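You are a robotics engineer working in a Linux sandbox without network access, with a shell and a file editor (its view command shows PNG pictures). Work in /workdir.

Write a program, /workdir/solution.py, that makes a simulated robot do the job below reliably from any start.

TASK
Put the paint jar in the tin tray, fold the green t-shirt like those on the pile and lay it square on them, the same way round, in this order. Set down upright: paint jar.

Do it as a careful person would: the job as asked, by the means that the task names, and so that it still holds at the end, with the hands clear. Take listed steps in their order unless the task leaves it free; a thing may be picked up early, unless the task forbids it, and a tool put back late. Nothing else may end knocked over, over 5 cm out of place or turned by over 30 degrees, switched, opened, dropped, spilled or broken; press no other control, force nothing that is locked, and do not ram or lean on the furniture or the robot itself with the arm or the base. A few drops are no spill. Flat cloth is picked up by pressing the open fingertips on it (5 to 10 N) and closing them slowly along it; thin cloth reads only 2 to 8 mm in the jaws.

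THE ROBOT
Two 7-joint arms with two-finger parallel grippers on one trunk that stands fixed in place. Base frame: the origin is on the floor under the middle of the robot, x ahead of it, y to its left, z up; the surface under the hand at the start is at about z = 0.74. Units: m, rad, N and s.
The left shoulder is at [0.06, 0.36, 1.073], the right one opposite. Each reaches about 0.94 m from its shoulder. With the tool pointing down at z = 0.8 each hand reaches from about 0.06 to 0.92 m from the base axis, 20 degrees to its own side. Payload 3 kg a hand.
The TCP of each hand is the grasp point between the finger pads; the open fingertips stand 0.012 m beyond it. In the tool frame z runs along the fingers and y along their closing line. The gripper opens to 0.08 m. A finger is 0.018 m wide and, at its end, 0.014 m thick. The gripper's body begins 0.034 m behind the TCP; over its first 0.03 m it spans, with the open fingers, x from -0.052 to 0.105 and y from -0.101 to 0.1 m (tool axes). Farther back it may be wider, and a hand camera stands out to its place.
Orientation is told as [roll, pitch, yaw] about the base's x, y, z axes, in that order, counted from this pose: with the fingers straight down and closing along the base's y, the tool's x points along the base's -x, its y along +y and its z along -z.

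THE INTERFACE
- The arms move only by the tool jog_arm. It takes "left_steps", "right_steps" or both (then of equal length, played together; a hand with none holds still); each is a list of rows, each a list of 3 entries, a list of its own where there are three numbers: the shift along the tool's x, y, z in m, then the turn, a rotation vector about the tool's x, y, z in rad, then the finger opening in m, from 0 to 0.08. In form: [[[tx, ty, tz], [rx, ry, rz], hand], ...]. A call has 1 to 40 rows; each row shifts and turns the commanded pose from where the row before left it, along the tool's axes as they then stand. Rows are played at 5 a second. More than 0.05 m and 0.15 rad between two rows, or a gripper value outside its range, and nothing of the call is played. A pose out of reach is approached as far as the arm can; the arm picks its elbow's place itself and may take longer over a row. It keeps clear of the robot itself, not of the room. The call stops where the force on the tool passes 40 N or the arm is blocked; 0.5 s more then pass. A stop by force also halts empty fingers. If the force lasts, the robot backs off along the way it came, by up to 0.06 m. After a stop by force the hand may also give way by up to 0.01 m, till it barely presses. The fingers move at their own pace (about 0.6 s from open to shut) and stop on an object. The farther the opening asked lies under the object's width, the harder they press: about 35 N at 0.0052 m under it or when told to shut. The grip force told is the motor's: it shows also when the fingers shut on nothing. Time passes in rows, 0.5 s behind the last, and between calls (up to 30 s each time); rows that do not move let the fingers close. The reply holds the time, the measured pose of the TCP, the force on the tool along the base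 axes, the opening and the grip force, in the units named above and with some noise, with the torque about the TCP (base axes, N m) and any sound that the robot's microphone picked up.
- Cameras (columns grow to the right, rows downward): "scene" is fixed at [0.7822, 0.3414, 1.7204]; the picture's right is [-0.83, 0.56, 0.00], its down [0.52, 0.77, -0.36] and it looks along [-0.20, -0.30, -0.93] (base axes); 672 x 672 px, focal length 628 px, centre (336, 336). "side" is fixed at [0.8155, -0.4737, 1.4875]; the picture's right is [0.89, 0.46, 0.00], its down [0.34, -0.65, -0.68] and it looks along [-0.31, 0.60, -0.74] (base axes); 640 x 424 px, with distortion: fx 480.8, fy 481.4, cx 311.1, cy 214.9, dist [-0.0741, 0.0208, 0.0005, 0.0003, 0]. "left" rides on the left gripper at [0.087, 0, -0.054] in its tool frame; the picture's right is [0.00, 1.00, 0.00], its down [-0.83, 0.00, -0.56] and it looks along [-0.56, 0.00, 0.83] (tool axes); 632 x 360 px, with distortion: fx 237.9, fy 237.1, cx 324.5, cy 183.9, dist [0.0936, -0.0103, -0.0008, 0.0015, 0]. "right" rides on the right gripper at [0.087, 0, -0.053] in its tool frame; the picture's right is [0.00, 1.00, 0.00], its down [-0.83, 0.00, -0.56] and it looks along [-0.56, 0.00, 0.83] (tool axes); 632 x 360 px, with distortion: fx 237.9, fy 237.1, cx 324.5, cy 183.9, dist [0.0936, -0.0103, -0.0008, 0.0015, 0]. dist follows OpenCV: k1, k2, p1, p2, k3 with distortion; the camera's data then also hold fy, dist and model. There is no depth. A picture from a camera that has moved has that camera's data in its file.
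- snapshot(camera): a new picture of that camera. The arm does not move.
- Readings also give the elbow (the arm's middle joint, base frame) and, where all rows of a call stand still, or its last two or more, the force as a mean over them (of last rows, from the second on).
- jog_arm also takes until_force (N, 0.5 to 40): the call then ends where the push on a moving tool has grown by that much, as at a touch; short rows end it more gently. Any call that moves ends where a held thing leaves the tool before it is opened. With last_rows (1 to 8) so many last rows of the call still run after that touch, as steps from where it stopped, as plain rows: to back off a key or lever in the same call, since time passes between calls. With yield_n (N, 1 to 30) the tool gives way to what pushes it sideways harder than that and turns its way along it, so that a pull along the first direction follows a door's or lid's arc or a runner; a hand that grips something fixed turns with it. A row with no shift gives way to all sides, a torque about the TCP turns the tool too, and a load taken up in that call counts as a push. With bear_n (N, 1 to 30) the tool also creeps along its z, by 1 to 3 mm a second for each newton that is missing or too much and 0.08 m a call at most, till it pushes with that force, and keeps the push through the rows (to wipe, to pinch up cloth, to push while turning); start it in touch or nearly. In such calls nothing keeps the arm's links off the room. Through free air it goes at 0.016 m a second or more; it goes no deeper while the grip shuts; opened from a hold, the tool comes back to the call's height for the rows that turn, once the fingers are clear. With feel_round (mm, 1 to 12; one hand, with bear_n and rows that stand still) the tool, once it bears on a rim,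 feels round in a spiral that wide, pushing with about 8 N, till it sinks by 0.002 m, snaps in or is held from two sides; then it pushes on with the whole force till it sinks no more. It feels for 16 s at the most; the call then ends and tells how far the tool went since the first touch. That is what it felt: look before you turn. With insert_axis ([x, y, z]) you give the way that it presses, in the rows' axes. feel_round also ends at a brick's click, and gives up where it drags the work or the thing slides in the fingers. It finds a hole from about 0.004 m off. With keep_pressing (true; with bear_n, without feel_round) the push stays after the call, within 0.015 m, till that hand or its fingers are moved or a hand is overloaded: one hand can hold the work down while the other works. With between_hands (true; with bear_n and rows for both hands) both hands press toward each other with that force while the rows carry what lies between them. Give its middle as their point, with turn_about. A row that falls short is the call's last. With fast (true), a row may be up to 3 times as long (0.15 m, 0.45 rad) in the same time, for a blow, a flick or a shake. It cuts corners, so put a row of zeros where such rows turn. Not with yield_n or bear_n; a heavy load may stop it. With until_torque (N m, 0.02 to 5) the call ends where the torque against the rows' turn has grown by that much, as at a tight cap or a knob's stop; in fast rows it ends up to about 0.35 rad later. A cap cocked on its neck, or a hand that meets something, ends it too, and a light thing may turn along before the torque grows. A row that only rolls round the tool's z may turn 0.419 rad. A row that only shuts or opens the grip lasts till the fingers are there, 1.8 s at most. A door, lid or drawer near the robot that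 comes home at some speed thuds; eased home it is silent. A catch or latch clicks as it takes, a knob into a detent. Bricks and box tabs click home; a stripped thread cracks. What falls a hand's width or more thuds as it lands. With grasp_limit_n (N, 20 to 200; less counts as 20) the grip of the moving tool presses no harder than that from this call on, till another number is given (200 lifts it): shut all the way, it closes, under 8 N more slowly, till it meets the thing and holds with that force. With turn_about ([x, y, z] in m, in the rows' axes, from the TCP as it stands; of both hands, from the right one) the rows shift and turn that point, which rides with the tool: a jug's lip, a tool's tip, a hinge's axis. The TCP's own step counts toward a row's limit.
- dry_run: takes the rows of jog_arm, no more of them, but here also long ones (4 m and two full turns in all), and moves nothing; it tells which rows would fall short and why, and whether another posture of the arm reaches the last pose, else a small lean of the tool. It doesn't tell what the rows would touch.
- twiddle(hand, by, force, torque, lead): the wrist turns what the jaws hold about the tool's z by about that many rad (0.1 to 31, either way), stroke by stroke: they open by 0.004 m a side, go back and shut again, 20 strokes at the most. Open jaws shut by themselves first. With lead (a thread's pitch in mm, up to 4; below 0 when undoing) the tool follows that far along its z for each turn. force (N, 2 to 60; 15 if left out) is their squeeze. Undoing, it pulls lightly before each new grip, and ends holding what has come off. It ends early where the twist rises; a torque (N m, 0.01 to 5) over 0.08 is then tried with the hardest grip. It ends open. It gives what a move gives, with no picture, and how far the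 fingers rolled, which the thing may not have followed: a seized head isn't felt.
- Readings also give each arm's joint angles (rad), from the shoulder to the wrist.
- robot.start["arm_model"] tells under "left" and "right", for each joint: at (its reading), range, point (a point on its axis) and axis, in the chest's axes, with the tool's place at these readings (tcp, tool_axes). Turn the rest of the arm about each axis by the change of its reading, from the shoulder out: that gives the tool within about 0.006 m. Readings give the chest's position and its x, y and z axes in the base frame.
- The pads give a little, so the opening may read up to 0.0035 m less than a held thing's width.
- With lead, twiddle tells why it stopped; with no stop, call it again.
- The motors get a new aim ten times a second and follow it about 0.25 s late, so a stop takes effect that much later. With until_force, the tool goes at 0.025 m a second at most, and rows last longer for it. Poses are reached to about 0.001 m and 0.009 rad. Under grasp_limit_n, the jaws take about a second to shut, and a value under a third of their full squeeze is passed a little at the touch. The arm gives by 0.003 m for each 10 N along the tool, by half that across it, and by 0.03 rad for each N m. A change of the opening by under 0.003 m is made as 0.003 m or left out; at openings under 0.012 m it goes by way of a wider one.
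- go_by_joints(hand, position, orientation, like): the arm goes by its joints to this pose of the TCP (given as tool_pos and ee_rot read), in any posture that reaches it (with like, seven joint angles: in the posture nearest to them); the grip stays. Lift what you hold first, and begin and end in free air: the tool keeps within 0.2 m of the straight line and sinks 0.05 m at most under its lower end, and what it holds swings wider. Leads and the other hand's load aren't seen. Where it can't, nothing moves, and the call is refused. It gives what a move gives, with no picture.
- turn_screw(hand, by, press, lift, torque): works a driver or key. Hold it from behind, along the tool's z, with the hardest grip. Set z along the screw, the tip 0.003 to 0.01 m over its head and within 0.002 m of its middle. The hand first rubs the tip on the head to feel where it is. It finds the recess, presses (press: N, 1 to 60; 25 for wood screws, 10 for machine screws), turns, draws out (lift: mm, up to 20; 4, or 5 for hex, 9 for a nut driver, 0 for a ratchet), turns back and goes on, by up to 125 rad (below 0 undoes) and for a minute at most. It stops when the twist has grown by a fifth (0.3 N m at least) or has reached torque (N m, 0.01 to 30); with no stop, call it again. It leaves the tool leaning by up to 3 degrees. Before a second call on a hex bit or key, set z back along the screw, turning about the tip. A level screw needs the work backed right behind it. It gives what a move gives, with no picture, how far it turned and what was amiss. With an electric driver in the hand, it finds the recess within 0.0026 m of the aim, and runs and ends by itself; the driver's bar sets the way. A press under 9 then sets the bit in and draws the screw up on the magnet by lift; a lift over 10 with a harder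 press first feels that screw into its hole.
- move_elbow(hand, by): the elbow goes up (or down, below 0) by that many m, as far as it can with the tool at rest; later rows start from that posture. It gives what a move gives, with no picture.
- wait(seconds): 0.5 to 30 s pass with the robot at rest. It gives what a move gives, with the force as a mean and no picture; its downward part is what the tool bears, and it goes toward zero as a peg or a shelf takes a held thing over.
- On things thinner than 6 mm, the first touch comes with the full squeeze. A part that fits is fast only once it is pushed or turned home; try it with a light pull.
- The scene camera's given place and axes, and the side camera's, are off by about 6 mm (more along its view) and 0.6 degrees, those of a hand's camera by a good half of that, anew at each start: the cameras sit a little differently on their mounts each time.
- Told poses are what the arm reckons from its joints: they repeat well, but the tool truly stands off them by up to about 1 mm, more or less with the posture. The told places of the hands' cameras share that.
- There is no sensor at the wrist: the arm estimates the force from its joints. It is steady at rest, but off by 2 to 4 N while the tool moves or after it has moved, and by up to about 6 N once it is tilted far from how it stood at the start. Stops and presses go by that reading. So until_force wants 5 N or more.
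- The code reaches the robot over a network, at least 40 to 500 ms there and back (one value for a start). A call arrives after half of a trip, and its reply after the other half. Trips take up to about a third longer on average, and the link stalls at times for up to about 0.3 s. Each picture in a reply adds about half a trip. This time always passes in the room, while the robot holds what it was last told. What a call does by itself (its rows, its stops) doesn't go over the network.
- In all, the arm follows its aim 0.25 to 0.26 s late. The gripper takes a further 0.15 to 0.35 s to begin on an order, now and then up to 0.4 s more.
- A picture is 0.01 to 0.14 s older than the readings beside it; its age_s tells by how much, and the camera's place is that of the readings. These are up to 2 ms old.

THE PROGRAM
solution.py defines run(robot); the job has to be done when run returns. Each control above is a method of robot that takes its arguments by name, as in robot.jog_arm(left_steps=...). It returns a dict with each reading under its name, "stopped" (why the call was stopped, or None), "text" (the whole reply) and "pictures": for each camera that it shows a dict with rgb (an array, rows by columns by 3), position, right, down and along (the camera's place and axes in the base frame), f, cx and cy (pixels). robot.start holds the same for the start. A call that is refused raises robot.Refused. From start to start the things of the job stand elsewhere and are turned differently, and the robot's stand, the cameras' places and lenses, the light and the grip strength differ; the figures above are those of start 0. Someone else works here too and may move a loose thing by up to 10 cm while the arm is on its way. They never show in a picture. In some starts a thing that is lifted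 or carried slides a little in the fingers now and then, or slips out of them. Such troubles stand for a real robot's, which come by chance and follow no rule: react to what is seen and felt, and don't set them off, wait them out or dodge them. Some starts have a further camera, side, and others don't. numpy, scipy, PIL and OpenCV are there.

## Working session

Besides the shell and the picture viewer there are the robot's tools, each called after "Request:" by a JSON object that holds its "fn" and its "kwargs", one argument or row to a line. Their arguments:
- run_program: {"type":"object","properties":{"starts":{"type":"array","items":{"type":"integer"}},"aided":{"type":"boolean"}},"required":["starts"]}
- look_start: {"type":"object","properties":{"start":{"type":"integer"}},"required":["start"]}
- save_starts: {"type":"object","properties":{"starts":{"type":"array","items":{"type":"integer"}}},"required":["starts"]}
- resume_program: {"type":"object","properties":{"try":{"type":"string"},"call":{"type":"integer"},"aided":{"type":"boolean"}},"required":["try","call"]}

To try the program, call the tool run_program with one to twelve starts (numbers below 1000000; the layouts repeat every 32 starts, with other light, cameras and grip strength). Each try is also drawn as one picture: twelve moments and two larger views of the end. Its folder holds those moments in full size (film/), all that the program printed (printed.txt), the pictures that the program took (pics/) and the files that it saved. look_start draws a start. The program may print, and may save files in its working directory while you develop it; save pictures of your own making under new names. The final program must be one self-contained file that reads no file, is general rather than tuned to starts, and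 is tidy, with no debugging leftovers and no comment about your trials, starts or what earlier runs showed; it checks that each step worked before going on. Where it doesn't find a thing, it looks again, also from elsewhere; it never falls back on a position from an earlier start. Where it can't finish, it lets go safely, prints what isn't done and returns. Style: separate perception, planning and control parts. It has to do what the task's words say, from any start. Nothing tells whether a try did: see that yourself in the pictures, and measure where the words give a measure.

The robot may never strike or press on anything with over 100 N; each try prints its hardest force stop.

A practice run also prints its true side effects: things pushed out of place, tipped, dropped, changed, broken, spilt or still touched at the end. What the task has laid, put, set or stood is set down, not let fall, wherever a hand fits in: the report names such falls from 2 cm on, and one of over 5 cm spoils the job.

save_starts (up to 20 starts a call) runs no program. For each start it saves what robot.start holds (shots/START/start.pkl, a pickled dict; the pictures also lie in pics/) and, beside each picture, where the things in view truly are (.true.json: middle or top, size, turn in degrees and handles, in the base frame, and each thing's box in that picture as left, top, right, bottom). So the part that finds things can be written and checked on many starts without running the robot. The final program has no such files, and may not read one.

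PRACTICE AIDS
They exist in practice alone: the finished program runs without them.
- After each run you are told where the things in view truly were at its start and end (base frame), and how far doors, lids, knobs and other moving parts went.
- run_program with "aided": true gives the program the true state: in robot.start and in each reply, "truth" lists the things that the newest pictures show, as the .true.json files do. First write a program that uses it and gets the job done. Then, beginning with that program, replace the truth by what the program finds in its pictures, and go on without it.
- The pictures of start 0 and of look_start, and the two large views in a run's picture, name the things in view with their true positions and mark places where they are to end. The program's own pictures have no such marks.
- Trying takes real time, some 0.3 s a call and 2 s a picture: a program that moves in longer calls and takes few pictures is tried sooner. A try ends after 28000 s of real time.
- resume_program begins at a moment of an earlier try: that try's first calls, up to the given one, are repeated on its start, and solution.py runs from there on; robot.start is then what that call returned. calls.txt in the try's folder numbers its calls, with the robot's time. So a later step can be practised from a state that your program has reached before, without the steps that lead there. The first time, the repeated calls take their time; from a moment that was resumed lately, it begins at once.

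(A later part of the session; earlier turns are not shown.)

```bash
cd /workdir && wc -l src/*.py && cat src/a_head.py src/c_plan.py
```

```text
  119 src/a_head.py
  238 src/b_see.py
  296 src/c_plan.py
  131 src/d_ctl.py
  272 src/e_job.py
   54 src/z_dbg.py
 1110 total
"""Put the paint jar in the tin tray, then fold the t-shirt and lay it on the pile.

The shirt lies face down.  Its sides are folded in, its hem is folded up to the collar, and
both hands turn the packet over like a page on to the pile, where it is stroked smooth.

Parts: geometry, perception (hand cameras), planning (poses and paths), control, the job.
"""
from collections import namedtuple

import cv2
import numpy as np
from scipy import ndimage
from scipy.optimize import least_squares
from scipy.spatial.transform import Rotation

# The things of the job (m).  On a garment u runs from the hem to the collar and v to the left.
TABLE_Z = 0.74
JAR_WIDTH, JAR_HEIGHT, LID_HEIGHT = 0.044, 0.048, 0.014
TRAY_SIDE, TRAY_HEIGHT, TRAY_FLOOR = 0.12, 0.02, 0.004
PILE_LENGTH, PILE_WIDTH, PILE_Z = 0.229, 0.189, TABLE_Z + 0.042
PILE_TAPER = 0.08
HEM_HALF, SHIRT_LENGTH = 0.165, 0.444
SHIRT_HALF = [(0.0, HEM_HALF), (0.259, HEM_HALF), (0.25, 0.204), (0.335, 0.259), (0.398, 0.156), (0.431, 0.071),
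              (SHIRT_LENGTH, 0.053), (0.429, 0.01)]
PILE_HALF = [(-0.114, 0.06), (-0.1, 0.081), (0.0, 0.089), (0.08, 0.09), (0.089, 0.083), (0.105, 0.05), (0.095, 0.01)]
SHIRT_OUTLINE, PILE_OUTLINE = (np.array(half + [(u, -v) for u, v in half[::-1]]) for half in (SHIRT_HALF, PILE_HALF))

# The robot (m, rad).
HANDS = ("left", "right")
SIDE = {"left": 1, "right": -1}
SHOULDER = {"left": np.array([0.06, 0.36, 1.073]), "right": np.array([0.06, -0.36, 1.073])}
UPPER_ARM, FOREARM, WRIST_OFFSET, HAND_LENGTH = 0.327, 0.393, 0.088, 0.207
FOREARM_KINK = 0.211
FINGERTIP, FINGER_THICKNESS, OPEN = 0.012, 0.014, 0.08
HAND_BODY = np.array([(x, side * y, z) for x, y in ((0.035, 0.101), (-0.035, 0.101), (0.105, 0.03))
                      for side in (1, -1) for z in (-0.034, -0.07)])


class Unfinished(Exception):
    """A step of the job could not be done."""


# ---------------------------------------------------------------------------------------------
# Geometry
# ---------------------------------------------------------------------------------------------
UP = np.array([0.0, 0.0, 1.0])


class Frame:
    """A level frame on the table: an origin and the heading of its u axis."""

    def __init__(self, origin, yaw=0.0):
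        self.origin = np.array([origin[0], origin[1], 0.0])
        self.yaw = float(yaw)
        self.u = np.array([np.cos(yaw), np.sin(yaw), 0.0])
        self.v = np.cross(UP, self.u)

    def at(self, u, v, z=0.0):
        return self.origin + np.multiply.outer(u, self.u) + np.multiply.outer(v, self.v) + z * UP

    def local(self, point):
        return (point - self.origin) @ self.u, (point - self.origin) @ self.v

    def shifted(self, u, v=0.0, yaw=0.0):
        return Frame(self.at(u, v), self.yaw + yaw)


BASE = Frame((0.0, 0.0))


class Pose(namedtuple("Pose", "point axes opening")):
    """A hand's grasp point, its tool axes (columns) and the opening asked of its fingers."""

    @classmethod
    def by_tip(cls, tip, axes, opening=0.0):
        return cls(tip - FINGERTIP * axes[:, 2], axes, opening)

    @property
    def tip(self):
        return self.point + FINGERTIP * self.axes[:, 2]

    def moved(self, shift):
        return self._replace(point=self.point + shift)

    def opened(self, opening):
        return self._replace(opening=opening)

    def turn_to(self, other):
        """The rotation vector, in this pose's axes, that gives the other's."""
        return Rotation.from_matrix(self.axes.T @ other.axes).as_rotvec()

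    def toward(self, other, share):
        axes = self.axes @ Rotation.from_rotvec(share * self.turn_to(other)).as_matrix()
        return Pose(self.point + share * (other.point - self.point), axes, other.opening)


def rectangle(length, width):
    return np.array([(-1, -1), (-1, 1), (1, 1), (1, -1)]) * (length / 2, width / 2)


def level_distance(a, b):
    return float(np.hypot(a[0] - b[0], a[1] - b[1]))


def tool_axes(yaw=0.0, pitch=0.0, roll=0.0):
    """The tool's axes (columns) for an orientation as the robot tells it."""
    return Rotation.from_euler("xyz", [roll, pitch, yaw]).as_matrix() @ np.diag([-1.0, 1.0, -1.0])


def lean(direction, angle):
    """The turn that swings downward fingers toward a level direction."""
    return Rotation.from_rotvec(np.cross(direction, UP) * angle).as_matrix()


def leaning(frame, forward=0.0, leftward=0.0):
    """The axes of a hand square to a frame, its fingers swung along u and then along v."""
    return lean(frame.v, leftward) @ lean(frame.u, forward) @ tool_axes(frame.yaw)


# ---------------------------------------------------------------------------------------------
# Planning
# ---------------------------------------------------------------------------------------------
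TOUCH_Z = TABLE_Z + FINGERTIP      # the grasp point's height with the fingertips on the table
EASY_STRETCH = 0.70                # from shoulder to wrist, short of a straight arm
SURVEY = {"left": [(0.52, 0.28, 1.16, 0.17), (0.60, 0.32, 1.12, 0.12), (0.44, 0.28, 1.12, 0.3), (0.58, 0.16, 1.1, 0.1)],
          "right": [(0.58, -0.17, 1.16, 0.3), (0.48, -0.15, 1.16, 0.35), (0.62, -0.1, 1.16, 0.2)]}

# A pinch: the open hand just over the cloth, and its shift while it shuts, which keeps the
# outer finger sweeping and the inner one still.
Pinch = namedtuple("Pinch", "pose draw")


def stretch(hand, pose):
    """The least distance from shoulder to wrist that a pose needs."""
    flange = pose.point - HAND_LENGTH * pose.axes[:, 2] - SHOULDER[hand]
    along = flange @ pose.axes[:, 2]
    return np.hypot(np.sqrt(max(flange @ flange - along ** 2, 0.0)) - WRIST_OFFSET, along)


def wrist_bend(hand, tip, tilt):
    """The wrist's bend, elbow up, with the fingers tilted away from the shoulder."""
    offset = tip - SHOULDER[hand]
    length = HAND_LENGTH + FINGERTIP
    out = np.hypot(*offset[:2]) - length * np.sin(tilt) - WRIST_OFFSET * np.cos(tilt)
    up = offset[2] + length * np.cos(tilt) - WRIST_OFFSET * np.sin(tilt)
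    far = np.hypot(out, up)
    corner = np.arccos(np.clip((far ** 2 + FOREARM ** 2 - UPPER_ARM ** 2) / (2 * far * FOREARM), -1, 1))
    return np.pi / 2 - tilt - (corner + FOREARM_KINK - np.arctan2(up, out))


def survey_poses(hand):
    return [Pose(np.array(place), tool_axes(pitch=pitch), OPEN) for *place, pitch in SURVEY[hand]]


def view_pose(frame, u, z):
    """A pose whose camera looks nearly straight down on the frame."""
    return Pose(frame.at(u, 0, z), tool_axes(frame.yaw, 0.35), OPEN)


def jar_yaw(jar, tray, pile):
    """The least turn of the hand that keeps its open fingers off the tray and the pile."""
    def clearance(yaw):
        gaps = []
        for side in (1, -1):
            finger = Frame(jar, yaw).at(0, side * (OPEN + FINGER_THICKNESS) / 2)
            for frame, size in ((tray, (TRAY_SIDE, TRAY_SIDE)), (pile, (PILE_LENGTH, PILE_WIDTH))):
                gaps.append((np.abs(frame.local(finger)) - np.array(size) / 2).max())
        return min(min(gaps), 0.02)
    return max((0.0, 0.4, -0.4, 0.8, -0.8, 1.2, -1.2), key=clearance)


# ---- Folding the sides in: the right hand takes each sleeve by its root.
FOLD_LINE = 0.096
SLEEVE_ROOT = (0.33, 0.185)
SLEEVE_PINCH = 0.04
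MOST_PITCH = 0.38


def reach_pitch(shirt, u, v):
    """How far the right hand must point forward to pinch at a place of the shirt."""
    for pitch in np.arange(0.0, 1.0, 0.02):
        if stretch("right", Pose(shirt.at(u, v, TOUCH_Z), leaning(shirt, pitch), 0)) < EASY_STRETCH:
            break
    return pitch


def draw_distance(shirt, room):
    """How far to draw the shirt toward the robot so that its left sleeve is in reach."""
    def pitch(distance):
        return reach_pitch(shirt, SLEEVE_ROOT[0] - distance, SLEEVE_ROOT[1] + SLEEVE_PINCH / 2)
    distance = 0.0
    while pitch(distance) > (0.0 if distance < room else MOST_PITCH - 0.03) and distance < 0.25:
        distance += 0.005
    return 0.0 if distance < 0.02 and pitch(0.0) < 0.3 else distance


def side_fold(shirt, side, u, v):
    """The pinch at (u, side * v) and the arc that carries it over the fold line."""
    inward = -side * shirt.v
    pitch = min(reach_pitch(shirt, u, side * (v + SLEEVE_PINCH / 2)), MOST_PITCH)
    radius = v - FOLD_LINE

    def axes(share):
        return leaning(shirt, pitch * (1 - share), 0.15 * side * share)

    above = shirt.at(u - 0.003 * np.sin(pitch), side * (v + SLEEVE_PINCH / 2), TOUCH_Z + 0.005 + 0.009 * np.sin(pitch))
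    start = shirt.at(u, side * v, TOUCH_Z + 0.002)
    end = shirt.at(u + 0.008, side * (FOLD_LINE - radius), TOUCH_Z + (0.021 if side > 0 else 0.016))
    arc = []
    for share in np.linspace(0, 1, 13)[1:]:
        bulge = np.sin(np.pi * share) * (0.5 * radius * UP - 0.01 * shirt.u)
        arc.append(Pose(start + (1 - np.cos(np.pi * share)) / 2 * (end - start) + bulge, axes(share), 0.0))
    return Pinch(Pose(above, axes(0), SLEEVE_PINCH), inward * SLEEVE_PINCH / 2), arc


def folds_left(outline):
    """The folds (side, u, v) that would bring in what sticks out of a strip."""
    folds = []
    for side, edge in ((-1, -outline.right), (1, outline.left)):
        out = ndimage.minimum_filter1d(edge, 10)
        if out.max() > SLEEVE_ROOT[1] + 0.04:
            folds.append((side, *SLEEVE_ROOT))
        elif out.max() > FOLD_LINE + 0.025:
            u = np.median(outline.u[out > out.max() - 0.004])
            folds.append((side, np.clip(u, 0.025, SHIRT_LENGTH - 0.06), out.max() - 0.015))
    return folds


# ---- Folding in half: both hands take the hem and carry it up to the shoulders.
HEM_DEPTH = 0.026
HEM_END, HEM_ASIDE = 0.395, -0.01
PACKET_REACH = 0.715


def hem_axes(frame, hand, forward):
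    return lean(frame.u, forward) @ lean(frame.v, -0.3 * SIDE[hand]) @ tool_axes(frame.yaw - SIDE[hand] * np.pi / 2)


def hem_pinches(strip):
    opening = HEM_DEPTH + 0.008
    apart = min(0.072, strip.width(0.01, 0.05) / 2 - 0.02)
    return {hand: Pinch(Pose(strip.frame.at(HEM_DEPTH - opening / 2, SIDE[hand] * apart, TOUCH_Z + 0.012),
                             hem_axes(strip.frame, hand, 0.03), opening), strip.frame.u * opening / 2)
            for hand in HANDS}


def half_fold(frame, held):
    """The lift of the hem, which also draws the strip in till the left hand can reach all of
    the packet, the arc that lays the hem down, and the strip's frame after that."""
    drawn = 0.0
    while level_distance(frame.at(HEM_END - 0.01 - drawn, 0.08), SHOULDER["left"]) > PACKET_REACH and drawn < 0.25:
        drawn += 0.005
    lift, arc = {}, {}
    for hand, pose in held.items():
        apex = Pose(pose.point + (0.069 - drawn) * frame.u + 0.15 * UP, hem_axes(frame, hand, -0.25), 0.0)
        end = Frame(pose.point, frame.yaw).at(HEM_END - HEM_DEPTH - drawn, HEM_ASIDE, TOUCH_Z + 0.028)
        lift[hand] = [pose.moved(0.02 * UP), apex]
        arc[hand] = [apex.moved((end - apex.point) * (np.sin(angle), np.sin(angle), 1 - np.cos(angle)))
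                     for angle in np.linspace(0, np.pi / 2, 13)[1:]]
    return lift, arc, frame.shifted(-drawn)


def slip_off(pose, onward, opening):
    """Open the fingers while sliding out from under the edge they held, then rise."""
    slide = [pose.moved(0.015 * share * onward) for share in (0.05, 0.1, 0.4, 1.0)]
    rise = [slide[-1].moved(z * (UP + 0.4 * onward)) for z in (0.01, 0.03, 0.06)]
    return [step.opened(opening) for step in slide + rise]


# ---- Turning the packet over: both hands take its left edge, hang it over the pile's left
# edge and lay it down toward the right.
LAY = dict(depth=0.032, far=0.05, near=0.024, over=0.03, height=0.818, dv=0.0, du=0.003, lean=0.7, bend=0.8, open=0.04, rise=0.0, back=0.22)


def edge_places(packet):
    return {"left": max(packet.length - LAY["far"], LAY["near"] + 0.15), "right": LAY["near"]}


def edge_pinches(packet, depth):
    frame, opening, pinches = packet.frame, depth + 0.008, {}
    for hand, u in edge_places(packet).items():
        tip = frame.at(u, packet.edges(u - 0.01, u + 0.01)[0] - depth + opening / 2 - 0.002, TABLE_Z + 0.017)
        pose = far_hand(tip, frame, -0.2, LAY["back"]) if hand == "left" else Pose.by_tip(tip, leaning(frame, 0.35, -0.2))
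        pinches[hand] = Pinch(pose.opened(opening), -frame.v * (opening / 2 - 0.004))
    return pinches


def far_hand(tip, frame, leftward, back=0.3):
    """The left hand's pose; it points back, as far as its reach allows, to make room for the right."""
    for pitch in np.linspace(-back, 0.2, 26):
        pose = Pose.by_tip(tip, leaning(frame, pitch, leftward))
        if stretch("left", pose) < EASY_STRETCH:
            break
    return pose


def near_hand(tip, frame, most_tilt=1.3):
    """The right hand's pose; it points away from its shoulder as far as its wrist bends."""
    offset = tip - SHOULDER["right"]
    bearing = np.arctan2(offset[1], offset[0]) - frame.yaw

    def pose(tilt):
        pitch = max(0.35, np.arcsin(np.sin(tilt) * np.cos(bearing)))
        leftward = np.arccos(min(1.0, np.cos(tilt) / np.cos(pitch)))
        return Pose.by_tip(tip, leaning(frame, pitch, leftward))

    tilt = next((tilt for tilt in np.arange(most_tilt, 0.3, -0.02) if wrist_bend("right", tip, tilt) > 0.12), 0.3)
    while tilt < 1.2 and stretch("right", pose(tilt)) > EASY_STRETCH:
        tilt += 0.02
    return pose(tilt)


def shortfall(tip, frame):
    """How far a place lies to the left of the right hand's reach."""
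    for way in np.arange(0.0, 0.25, 0.003):
        if stretch("right", near_hand(tip - way * frame.v, frame)) < EASY_STRETCH + 0.01:
            break
    return way


def slide_distance(pile):
    """How far the pile has to come to the right for both hands to lay a shirt on it."""
    way = shortfall(pile.at(LAY["near"] - PILE_LENGTH / 2, PILE_WIDTH / 2 + LAY["over"], PILE_Z + 0.16), pile)
    return way - 0.015 if way > 0.04 else 0.0


def pile_push(pile, side, distance):
    """The open hand beside the pile's left (1) or right (-1) side, and after pushing it away."""
    axes = lean(pile.v, 0.15 if side > 0 else 0.3) @ tool_axes(pile.yaw + np.pi / 2 + side * PILE_TAPER)
    return [Pose.by_tip(pile.at(0, side * (PILE_WIDTH / 2 + 0.006 + gap), TABLE_Z + 0.008), axes, OPEN)
            for gap in (0.012 if side > 0 else 0.035, -distance)]


def peel(packet, held):
    """Raise the held edge till the table shows under it."""
    tips = {hand: pose.tip + 0.085 * UP - 0.05 * packet.frame.v for hand, pose in held.items()}
    raised = {"left": far_hand(tips["left"], packet.frame, -0.2, LAY["back"]),
              "right": near_hand(tips["right"], packet.frame, 0.3)}
    return {hand: [held[hand].moved(0.03 * UP - 0.005 * packet.frame.v), raised[hand]] for hand in HANDS}


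def page_turn(packet, held, depth, pile, wall_y):
    """The carry to the pile's left edge and the taut arc that lays the packet on it."""
    width = packet.width(0.03, packet.length - 0.04)
    hang = width - depth + 0.008
    places = {hand: u - packet.length / 2 + LAY["du"] for hand, u in edge_places(packet).items()}
    top = {hand: pile.at(u, width / 2 + LAY["over"], PILE_Z + hang) for hand, u in places.items()}
    end = {hand: pile.at(u, -width / 2 + depth + 0.008 + LAY["dv"], LAY["height"]) for hand, u in places.items()}
    top["right"] = top["right"] - shortfall(top["right"], pile) * pile.v
    for leftward in np.arange(0.0, 1.31, 0.05):
        pose = far_hand(top["left"], pile, leftward)
        if (pose.point + HAND_BODY @ pose.axes.T)[:, 1].max() < wall_y:
            break

    def way(hand):
        return (held[hand].tip + (hang + 0.07) * UP - 0.03 * packet.frame.v, top[hand] - 0.16 * pile.v + 0.04 * UP,
                top[hand] + 0.035 * UP)

    frames = (packet.frame, pile, pile)
    carry = {"left": [far_hand(*step) for step in zip(way("left"), frames, (0, 0, leftward))],
             "right": [near_hand(*step) for step in zip(way("right"), frames, (0.7, 1.3, 1.3))]}
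    arc = {hand: [] for hand in HANDS}
    for share in np.linspace(0, 1, 15):
        across = LAY["bend"] * np.sin(np.pi / 2 * share) + (1 - LAY["bend"]) * share
        down = LAY["bend"] * (1 - np.cos(np.pi / 2 * share)) + (1 - LAY["bend"]) * share
        tips = {hand: top[hand] + (end[hand] - top[hand]) * (across, across, down) for hand in HANDS}
        arc["left"].append(far_hand(tips["left"], pile, leftward + (LAY["lean"] - leftward) * across))
        arc["right"].append(near_hand(tips["right"], pile, 1.3 - 0.45 * down))
    return carry, arc


def brush_off(pose, pile):
    """Open the fingers and draw them off to the right, brushing the held edge flat."""
    return [pose.moved(-pile.v * gone + UP * gone * LAY["rise"]).opened(LAY["open"])
            for gone in (0.0, 0.0, 0.003, 0.012, 0.025, 0.04, 0.06, 0.08)]


def withdrawal(poses, pile):
    """Part the hands: the left one rises while the right one backs off."""
    left, right = poses["left"], poses["right"]
    return {"left": [left.moved(0.03 * UP), left.moved(0.12 * UP + 0.03 * pile.v)],
            "right": [near_hand(right.tip - way * pile.v + 0.5 * way * UP, pile, 0.85).opened(right.opening) for way in (0.04, 0.14)]}


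# ---- Smoothing: the left finger holds the cloth while the right one strokes the slack away.
STROKE = dict(places=((0.015, 0.005, 0.4), (-0.025, 0.005, 0.0), (-0.075, 0.005, -0.15)), roll=0.12, start=0.015, end=0.075, rows=8, force=6)
LAID_Z = PILE_Z + 0.022


def print_offset(pile, model, found):
    """How far (u, v) the laid shirt's chest lies off that of the shirt under it."""
    return np.subtract(pile.local(found.at(0.02, 0)), pile.local(model.at(0.02, 0)))


def strokes(pile, offset):
    """For each stroke, the poses of a hand that opens with its left finger at rest."""
    paths = []
    for place in STROKE["places"]:
        anchor = pile.shifted(*offset).shifted(*place)
        axes = leaning(anchor, 0.0, -STROKE["roll"])
        paths.append([Pose.by_tip(anchor.at(0, 0, LAID_Z + 0.006) - axes[:, 1] * (opening + FINGER_THICKNESS) / 2, axes, opening)
                      for opening in np.linspace(STROKE["start"], STROKE["end"], STROKE["rows"] + 1)])
    return paths


def squaring(pile, offset):
    """The slide that brings the laid shirt's upper half over the pile's, if one is needed."""
    shift = np.clip(-1.5 * offset, (0.0, -0.03), (0.02, 0.03))
    if np.hypot(*shift) < 0.012:
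        return None
    start = pile.shifted(*offset).at(0.01, 0.015 * np.sign(shift[1]), LAID_Z + 0.006)
    first = Pose.by_tip(start, tool_axes(pile.yaw), 0.07)
    return [first.moved(share * (shift[0] * pile.u + shift[1] * pile.v)) for share in np.linspace(0, 1, 6)]
```

```bash
cd /workdir && cat src/d_ctl.py src/z_dbg.py; cat dev/t.py; cat mk.sh
```

```text
# ---------------------------------------------------------------------------------------------
# Control
# ---------------------------------------------------------------------------------------------
ROWS_PER_CALL = 40
PINCH_FORCE = 7
CLOTH_FELT = 0.001      # the least opening that tells of cloth between the shut fingers


class Stopped(Unfinished):
    """The robot ended a move early: it met something or lost what it held."""


class Arms:
    """Drives the two arms along poses given in the base frame."""

    def __init__(self, robot):
        self.robot, self.state = robot, robot.start
        self.opening = {hand: OPEN for hand in HANDS}

    def pose(self, hand):
        roll, pitch, yaw = self.state[f"{hand}_ee_rot"]
        return Pose(np.array(self.state[f"{hand}_tool_pos"], float), tool_axes(yaw, pitch, roll), self.opening[hand])

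    def poses(self):
        return {hand: self.pose(hand) for hand in HANDS}

    def width(self, hand):
        return self.state[f"{hand}_width"]

    def look(self, hand):
        return View(self.robot.snapshot(camera=hand)["pictures"][hand], self.width(hand))

    def rows(self, stages, step, turn):
        """Split the way through the stages (each a pose for every moving hand) into rows."""
        rows, last = [], self.poses()
        for stage in stages:
            count = int(np.ceil(max(max(np.linalg.norm(pose.point - last[hand].point) / step,
                                        np.linalg.norm(last[hand].turn_to(pose)) / turn, 1)
                                    for hand, pose in stage.items())))
            rows += [{hand: last[hand].toward(pose, (k + 1) / count) for hand, pose in stage.items()} for k in range(count)]
            last = stage
        return rows

    def jog(self, rows, **options):
        steps = {}
        for hand in rows[0]:
            poses = [self.pose(hand)] + [row[hand] for row in rows]
            steps[f"{hand}_steps"] = [[(a.axes.T @ (b.point - a.point)).tolist(), a.turn_to(b).tolist(), float(b.opening)]
                                      for a, b in zip(poses, poses[1:])]
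            self.opening[hand] = poses[-1].opening
        self.state = self.robot.jog_arm(**steps, **options)

    def gap(self, row):
        """How far the hands stand from a row, with a radian counted as 0.1 m."""
        return max(np.linalg.norm(pose.point - self.pose(hand).point) + 0.1 * np.linalg.norm(pose.turn_to(self.pose(hand)))
                   for hand, pose in row.items())

    def move(self, paths, step=0.045, turn=0.14):
        """Follow equally long paths together, going on where a row falls short."""
        stages = [dict(zip(paths, poses)) for poses in zip(*paths.values())]
        for _ in range(10):
            rows = self.rows(stages, step, turn)
            self.jog(rows[:ROWS_PER_CALL])
            if self.state["stopped"]:
                raise Stopped(self.state["stopped"])
            gaps = np.array([self.gap(row) for row in rows[:ROWS_PER_CALL]])
            stages = rows[np.flatnonzero(gaps < gaps.min() + 0.003)[-1] + 1:]
            if not stages:
                return
        raise Stopped("the arm cannot follow its path")

    def go(self, hand, *poses, **pace):
        self.move({hand: poses}, **pace)

    def swing(self, hand, pose):
        """Go through free air to a pose, with the elbow upright as at the start."""
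        angles = Rotation.from_matrix(pose.axes @ tool_axes()).as_euler("xyz")
        try:
            self.state = self.robot.go_by_joints(hand=hand, position=pose.point.tolist(), orientation=angles.tolist(),
                                                 like=list(self.robot.start[f"{hand}_joint angles"]))
        except self.robot.Refused:
            self.go(hand, pose)
        if self.state["stopped"]:
            raise Stopped(self.state["stopped"])

    def settle(self, hand):
        """Bring an arm whose elbow has wandered back to its upright posture."""
        if abs(self.state[f"{hand}_joint angles"][2]) > 0.2:
            self.swing(hand, self.pose(hand))

    def lower(self, hand, z):
        """Lower a hand gently to a height; tells whether it touched something on the way."""
        pose = self.pose(hand)
        self.jog(self.rows([{hand: pose.moved((z - pose.point[2]) * UP)}], 0.005, 0.14), until_force=7)
        return bool(self.state["stopped"])

    def bear(self, paths, force):
        """Follow short paths while pressing along the fingers."""
        self.jog([dict(zip(paths, poses)) for poses in zip(*paths.values())], bear_n=force)
        if self.state["stopped"]:
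            raise Stopped(self.state["stopped"])

    def press(self, hands, force):
        """Sink on to what lies under the fingers; returns the reading that stands for the force."""
        reading = force + float(np.clip(max(self.state[f"{hand}_wrist_force"][2] for hand in hands), -2, 3))
        self.bear({hand: [self.pose(hand)] * 9 for hand in hands}, reading)
        return reading

    def pinch(self, pinches, force=PINCH_FORCE):
        """Pinch up cloth from just above it; tells whether every hand got some."""
        self.move({hand: [pinch.pose.moved(0.03 * UP), pinch.pose] for hand, pinch in pinches.items()})
        force = self.press(pinches, force)
        self.bear({hand: [self.pose(hand).moved(share * pinch.draw).opened(0.0) for share in (0.1, 0.55, 1.0, 1.0)]
                   for hand, pinch in pinches.items()}, force)
        return all(self.width(hand) > CLOTH_FELT for hand in pinches)

    def unpinch(self, pinches):
        """Undo a pinch where it was made."""
        paths = {}
        for hand, pinch in pinches.items():
            pose = self.pose(hand).opened(pinch.pose.opening)
            paths[hand] = [pose.moved(-share * pinch.draw) for share in (0.1, 0.55, 1.0, 1.0)] + [pinch.pose.moved(0.04 * UP)]
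        self.move(paths)

    def let_go(self, hands=HANDS):
        """Open the fingers where they are and rise clear of the table."""
        poses = {hand: self.pose(hand).opened(max(self.opening[hand], min(self.width(hand) + 0.025, OPEN))) for hand in hands}
        self.move({hand: [pose] * 4 + [pose.moved(max(TABLE_Z + 0.16 - pose.point[2], 0.0) * UP)]
                   for hand, pose in poses.items()}, step=0.03)




# ======== development only ========
import pickle, sys, functools, traceback
_S = dict(n=0, tag="start", arms=None)
def _fmt(x):
    if isinstance(x, Frame): return "F(%.3f %.3f %.1f)" % (x.origin[0], x.origin[1], np.degrees(x.yaw))
    if isinstance(x, Band): return "B(len %.3f w %.3f %.3f)" % (x.length, x.width(0.01, 0.05), x.width(x.length - 0.09, x.length - 0.04))
    if isinstance(x, float): return "%.3f" % x
    return ""
_LOG = open("log.txt", "w")
def _log(*a): print(*a, file=_LOG, flush=True)
_look, _jog = Arms.look, Arms.jog
def look(self, hand):
    r = self.robot.snapshot(camera=hand); v = View(r["pictures"][hand], self.width(hand)); _S["n"] += 1
    if "truth" in r: pickle.dump(r["truth"], open("t%02d_%s.pkl" % (_S["n"], _S["tag"]), "wb"))
    pickle.dump((v.camera, self.width(hand)), open("v%02d_%s.pkl" % (_S["n"], _S["tag"]), "wb"))
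    return v
def jog(self, rows, **o):
    _S["arms"] = self; _jog(self, rows, **o); s = self.state; g = self.gap(rows[-1])
    _log("%6.1f %-14s n%-2d %s gap %.3f" % (s["clock"], _S["tag"], len(rows), o or "", g), *["%s %s w%.4f F%s" % (h[0], np.round(s[h + "_tool_pos"], 3), s[h + "_width"], np.round(s[h + "_wrist_force"]).astype(int)) for h in rows[0]], "el %.2f" % s["left_elbow"][1], "q", *[" ".join("%.1f" % s[h + "_joint angles"][i] for i in (0, 2, 4, 5)) + " |" for h in rows[0]], (s["stopped"] or "")[:80])
    if (g > 0.012 and not o) or (s["stopped"] and "until_force" not in o): _log(s["text"][:600]); _S["bad"] = _S.get("bad", 0) + 1; _S["bad"] < 5 and print("!", _S["tag"], s["clock"], "gap %.3f" % g, (s["stopped"] or "")[:70])
_swing0 = Arms.swing
def swing(self, hand, pose):
    _swing0(self, hand, pose); _log("%6.1f %-14s swing %s" % (self.state["clock"], _S["tag"], hand), self.state[hand + "_joint angles"], self.state["text"][:80].replace("\n", " "))
Arms.look, Arms.jog, Arms.swing = look, jog, swing
def _wrap(name, show=False):
    f = globals()[name]
    def g(*a, **k):
        old = _S["tag"]; _S["tag"] = name
        try: r = f(*a, **k)
        finally: _S["tag"] = old
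        _S[name] = r
        if name == "measure_pile": _S["lay_on_pile"] = r[0]
        if name == "lay_on_pile": _S[name] = a[2]
        if show: _S.setdefault("line", []).append(_fmt(r))
        _log("==", name, _fmt(r))
        pickle.dump({k: (v.frame.origin, v.frame.yaw) if isinstance(v, Band) else (v.origin, v.yaw) for k, v in _S.items() if isinstance(v, (Band, Frame))}, open("frames.pkl", "wb"))
        return r
    globals()[name] = g
for _n in "put_jar_in_tray grip_jar set_jar_down bring_in_reach draw_in fold_side lift_edge lay_on_pile smooth measure_pile push_pile stack".split(): _wrap(_n)
for _n in "fold_sides fold_in_half".split(): _wrap(_n, True)
_run = run
def run(robot):
    if "VARIANTS" in globals():
        k = int(abs(robot.start["left_tool_pos"][0]) * 1e4 + abs(robot.start["right_tool_pos"][1]) * 1e4) % len(VARIANTS)
        if "start_id" in globals(): k = ORDER.index(start_id(robot)) % len(VARIANTS)
        for key, val in VARIANTS[k].items():
            if key in LAY: LAY[key] = val
            elif key in STROKE: STROKE[key] = val
            else: globals()[key] = val
        print("variant", VARIANTS[k])
    _run(robot)
    print(*_S.get("line", []))
ORDER = [12, 1, 7, 9, 4, 6, 10, 11, 14, 16, 19, 26]
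VARIANTS = [dict(roll=0.1), dict(roll=0.2)]
#!/bin/bash
# mk.sh [extra dev files]
cd /workdir; cat src/a_head.py src/b_see.py src/c_plan.py src/d_ctl.py src/e_job.py "$@" > solution.py; python3 -m pyflakes solution.py 2>/dev/null | grep -v "imported but\|redefinition"; python3 -c "import ast;ast.parse(open('solution.py').read())"
```

```bash
cd /workdir && cat src/e_job.py
```

```text
# ---------------------------------------------------------------------------------------------
# The job
# ---------------------------------------------------------------------------------------------
JAR_GRIP_Z = TABLE_Z + 0.035
JAR_CARRY_Z = JAR_GRIP_Z + TRAY_HEIGHT + 0.012


def search(arms, hand, find, name):
    """Look for a thing from one place after another."""
    for pose in survey_poses(hand):
        if arms.gap({hand: pose}) > 0.01:
            arms.go(hand, pose)
        found = find(arms.look(hand))
        if found is not None:
            return found
    raise Unfinished(f"the {name} was not found")


def in_tray(jar, tray):
    return np.abs(tray.local(jar)).max() < (TRAY_SIDE - JAR_WIDTH) / 2 - 0.008


def grip_jar(arms, jar, yaw):
    """Come down on the jar, looking on the way; tells whether it is held."""
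    axes = tool_axes(yaw)
    for back, z, leeway in ((0.03, TABLE_Z + 0.16, 0.12), (0.0, TABLE_Z + 0.075, 0.015)):
        arms.go("left", Pose(Frame(jar, yaw).at(-back, 0, z), axes, OPEN))
        seen = find_jar(arms.look("left"), around(jar, 0.16))
        if seen is None or level_distance(seen, jar) > leeway:
            return False
        jar = seen
    arms.go("left", Pose(jar + (TABLE_Z + JAR_HEIGHT + FINGERTIP + 0.006) * UP, axes, OPEN))
    if arms.lower("left", JAR_GRIP_Z):
        return False
    arms.go("left", arms.pose("left").opened(0.0))
    return abs(arms.width("left") - JAR_WIDTH) < 0.008


def set_jar_down(arms, tray):
    """Carry the jar low to the tray, and lower it till it stands."""
    held = arms.pose("left")
    arms.go("left", held.moved((JAR_CARRY_Z - held.point[2]) * UP), step=0.015)
    for _ in range(3):
        arms.go("left", held._replace(point=tray.at(0, 0, JAR_CARRY_Z)), step=0.03)
        aim, tray = tray, find_tray(arms.look("left"), least=0.3, area=around(tray.origin, 0.2)) or tray
        if level_distance(aim.origin, tray.origin) < 0.012:
            break
    arms.lower("left", JAR_GRIP_Z - 0.008)


def put_jar_in_tray(arms, pile):
    for _ in range(8):
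        tray = search(arms, "left", find_tray, "tin tray")
        jar = search(arms, "left", find_jar, "upright paint jar")
        if in_tray(jar, tray):
            return
        try:
            if grip_jar(arms, jar, jar_yaw(jar, tray, pile)):
                set_jar_down(arms, tray)
        except Stopped as stop:
            print(f"Taking the jar again: {stop}")
        arms.let_go(["left"])
    raise Unfinished("the jar did not stay in the tray")


def view_shirt(arms, shirt):
    arms.go("right", view_pose(shirt, 0.18, TABLE_Z + 0.4))
    return arms.look("right")


def draw_in(arms, shirt, distance, room):
    """Slide the open shirt toward the robot with the fingertips of both hands."""
    u = 0.03 + max(distance - room, 0.0)
    spots = {hand: Pose(shirt.at(u, 0.115 * SIDE[hand], TOUCH_Z + 0.008), tool_axes(shirt.yaw), 0.075) for hand in HANDS}
    arms.move({hand: [spot.moved(0.09 * UP), spot] for hand, spot in spots.items()})
    force = arms.press(HANDS, 5)
    gone = np.linspace(0, distance, int(distance / 0.012) + 2)[1:]
    arms.bear({hand: [pose.moved(-shirt.u * part) for part in gone] for hand, pose in arms.poses().items()}, force)
    parked = {"left": survey_poses("left")[0], "right": view_pose(shirt.shifted(-distance), 0.18, TABLE_Z + 0.4)}
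    arms.move({hand: [pose.moved(0.05 * UP), parked[hand]] for hand, pose in arms.poses().items()})


def bring_in_reach(arms):
    """Find the open shirt, draw it nearer if need be, and return where it lies then."""
    shirt = search(arms, "right", find_shirt, "open t-shirt")
    view = view_shirt(arms, shirt)
    shirt = find_shirt(view) or shirt
    room = min(table_edge(view, shirt.at(0, side * HEM_HALF), -shirt.u) for side in (1, -1)) - 0.012
    distance = draw_distance(shirt, room)
    if not distance:
        return shirt
    draw_in(arms, shirt, distance, room)
    return find_shirt(arms.look("right")) or search(arms, "right", find_shirt, "open t-shirt")


def fold_side(arms, shirt, side, u, v):
    pinch, arc = side_fold(shirt, side, u, v)
    arms.go("right", pinch.pose.moved(0.05 * UP))
    for force in (PINCH_FORCE, PINCH_FORCE + 3):
        if arms.pinch({"right": pinch}, force):
            arms.go("right", *arc)
            arms.go("right", *slip_off(arms.pose("right"), -side * shirt.v, 0.03))
            return
        arms.unpinch({"right": pinch})


def fold_sides(arms, shirt):
    """Fold both sides in, and again whatever still sticks out; returns the strip."""
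    folds = [(side, *SLEEVE_ROOT) for side in (-1, 1)]
    for _ in range(4):
        for fold in folds:
            try:
                fold_side(arms, shirt, *fold)
            except Stopped as stop:
                print(f"A side fold ended early: {stop}")
                arms.let_go(["right"])
        view = view_shirt(arms, shirt)
        outline = trace_band(view, shirt, TABLE_Z + 0.006, SHIRT_LENGTH)
        if outline is None:
            raise Unfinished("the shirt is not where it was")
        folds = folds_left(outline)
        if not folds:
            return find_band(view, shirt, TABLE_Z + 0.006, SHIRT_LENGTH)
    raise Unfinished("the shirt's sides did not stay folded in")


def take(arms, pinches, approach):
    """Bring both hands in from their own sides and pinch, harder if the first try gets nothing."""
    arms.move({hand: [pinch.pose.moved(approach[hand])] for hand, pinch in pinches.items()})
    for force in (PINCH_FORCE, PINCH_FORCE + 2, PINCH_FORCE + 3):
        if arms.pinch(pinches, force):
            return
        arms.unpinch(pinches)
    raise Unfinished("the fingers got no hold of the cloth")


def fold_in_half(arms, strip, pile):
    """Fold the hem up to the shoulders; returns the packet."""
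    frame = strip.frame
    take(arms, hem_pinches(strip), {hand: 0.12 * UP + 0.1 * frame.u + 0.08 * SIDE[hand] * frame.v for hand in HANDS})
    lift, arc, frame = half_fold(frame, arms.poses())
    arms.move(lift, step=0.02)
    arms.move(arc)
    arms.move({hand: slip_off(pose, frame.u, 0.034) for hand, pose in arms.poses().items()})
    parked = {"left": view_pose(pile, -0.04, PILE_Z + 0.27), "right": view_pose(frame, 0.27, TABLE_Z + 0.34)}
    arms.move({hand: [pose.moved(0.11 * UP - 0.08 * frame.u + 0.12 * SIDE[hand] * frame.v), parked[hand]]
               for hand, pose in arms.poses().items()})
    packet = find_band(arms.look("right"), frame.shifted(SHIRT_LENGTH - PILE_LENGTH), TABLE_Z + 0.009, PILE_LENGTH)
    if packet is None or abs(packet.length - PILE_LENGTH) > 0.05:
        raise Unfinished("the shirt did not fold in half")
    return packet


def lift_edge(arms, packet):
    """Take both halves of the packet by their left edge; returns the grip and its depth."""
    frame = packet.frame
    u = edge_places(packet)["left"]
    edge = packet.edges(u - 0.01, u + 0.01)[0]
    approach = {"left": 0.13 * UP + 0.08 * frame.v, "right": 0.13 * UP - 0.04 * frame.u - 0.08 * frame.v}
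    for depth in LAY["depth"] + np.array([0.0, 0.008, 0.016]):
        pinches = edge_pinches(packet, depth)
        take(arms, pinches, approach)
        held = arms.poses()
        raised = peel(packet, held)
        arms.move(raised, step=0.03, turn=0.12)
        if cloth_share(arms.look("left"), frame, TABLE_Z + 0.004, ((u - 0.03, u + 0.02), (edge - 0.03, edge - 0.005))) < 0.4:
            return held, depth
        arms.move({hand: [raised[hand][0], held[hand].moved(0.008 * UP)] for hand in HANDS}, step=0.02)
        arms.unpinch(pinches)
    raise Unfinished("the packet's lower half stayed on the table")


def view_pile(arms, pile):
    arms.go("left", view_pose(pile, -0.04, PILE_Z + 0.27))
    arms.settle("left")
    return arms.look("left")


def measure_pile(arms, pile):
    """The pile as it lies now, the print on its top shirt and the y of the wall beside it."""
    for _ in range(3):
        view = view_pile(arms, pile)
        seen = find_pile(view, area=around(pile.origin, 0.3))
        model = seen and find_print(view, seen, PILE_Z)
        if model:
            return seen, model, seen.origin[1] + table_edge(view, seen.origin, BASE.v)
        pile = search(arms, "left", find_pile, "pile")
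    raise Unfinished("the pile's top could not be made out")


def push_pile(arms, pile, side, distance):
    """Slide the pile along the table with two fingertips."""
    beside, after = pile_push(pile, side, distance)
    arms.go("left", beside.moved(0.14 * UP - 0.05 * pile.v), beside.moved(0.07 * UP))
    if arms.lower("left", beside.point[2]):
        raise Unfinished("there is no room for the fingers beside the pile")
    arms.go("left", after, step=0.006)
    clear = after.moved(0.015 * side * pile.v)
    arms.go("left", clear, clear.moved(0.12 * UP))


def lay_on_pile(arms, packet, pile, wall_y):
    """Turn the packet over on to the pile."""
    arms.settle("right")
    held, depth = lift_edge(arms, packet)
    carry, arc = page_turn(packet, held, depth, pile, wall_y)
    arms.move(carry, step=0.03, turn=0.12)
    arms.move(arc)
    arms.move({hand: brush_off(pose, pile) for hand, pose in arms.poses().items()})
    arms.move(withdrawal(arms.poses(), pile))
    arms.swing("left", view_pose(pile, -0.04, PILE_Z + 0.27))
    arms.swing("right", survey_poses("right")[0])


def wipe(arms, path):
    """Press the left fingertips on the laid shirt and follow a short path."""
    arms.go("left", path[0].moved(0.03 * UP), path[0])
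    force = arms.press(["left"], STROKE["force"])
    sunk = arms.pose("left").point - path[0].point
    arms.bear({"left": [pose.moved(sunk) for pose in path[1:]]}, force)
    arms.go("left", arms.pose("left").moved(0.04 * UP))


def laid_offset(arms, pile, model):
    found = find_print(view_pile(arms, pile), pile, LAID_Z)
    if found is None:
        raise Unfinished("the shirt does not lie front up on the pile")
    return print_offset(pile, model, found)


def smooth(arms, pile, model):
    """Stroke the slack out of the laid shirt and square it with the pile."""
    for path in strokes(pile, laid_offset(arms, pile, model)):
        wipe(arms, path)
    for slides_left in (2, 1, 0):
        offset = laid_offset(arms, pile, model)
        path = squaring(pile, offset)
        if path is None or not slides_left:
            break
        wipe(arms, path)
    if np.abs(offset).max() > 0.025:
        raise Unfinished("the shirt does not lie square on the pile")


def stack(arms, packet, pile):
    """Lay the packet on the pile; a pile out of reach is slid nearer for that, and back."""
    home, model, wall_y = measure_pile(arms, pile)
    pile, distance = home, slide_distance(home)
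    if distance:
        push_pile(arms, home, 1, distance)
        pile, model, _ = measure_pile(arms, home.shifted(0, -distance))
    lay_on_pile(arms, packet, pile, wall_y)
    smooth(arms, pile, model)
    if distance:
        push_pile(arms, pile, -1, pile.local(home.origin)[1])
        view_pile(arms, home)


def run(robot):
    arms = Arms(robot)
    to_do = ["the jar in the tray", "the shirt folded", "the shirt on the pile"]
    try:
        arms.move({hand: survey_poses(hand)[:1] for hand in HANDS})
        pile = search(arms, "left", find_pile, "pile")
        put_jar_in_tray(arms, pile)
        to_do.pop(0)
        packet = fold_in_half(arms, fold_sides(arms, bring_in_reach(arms)), pile)
        to_do.pop(0)
        stack(arms, packet, pile)
    except (Unfinished, robot.Refused) as trouble:
        print(f"Not done: {', '.join(to_do)} ({trouble}).")
        arms.let_go()
```

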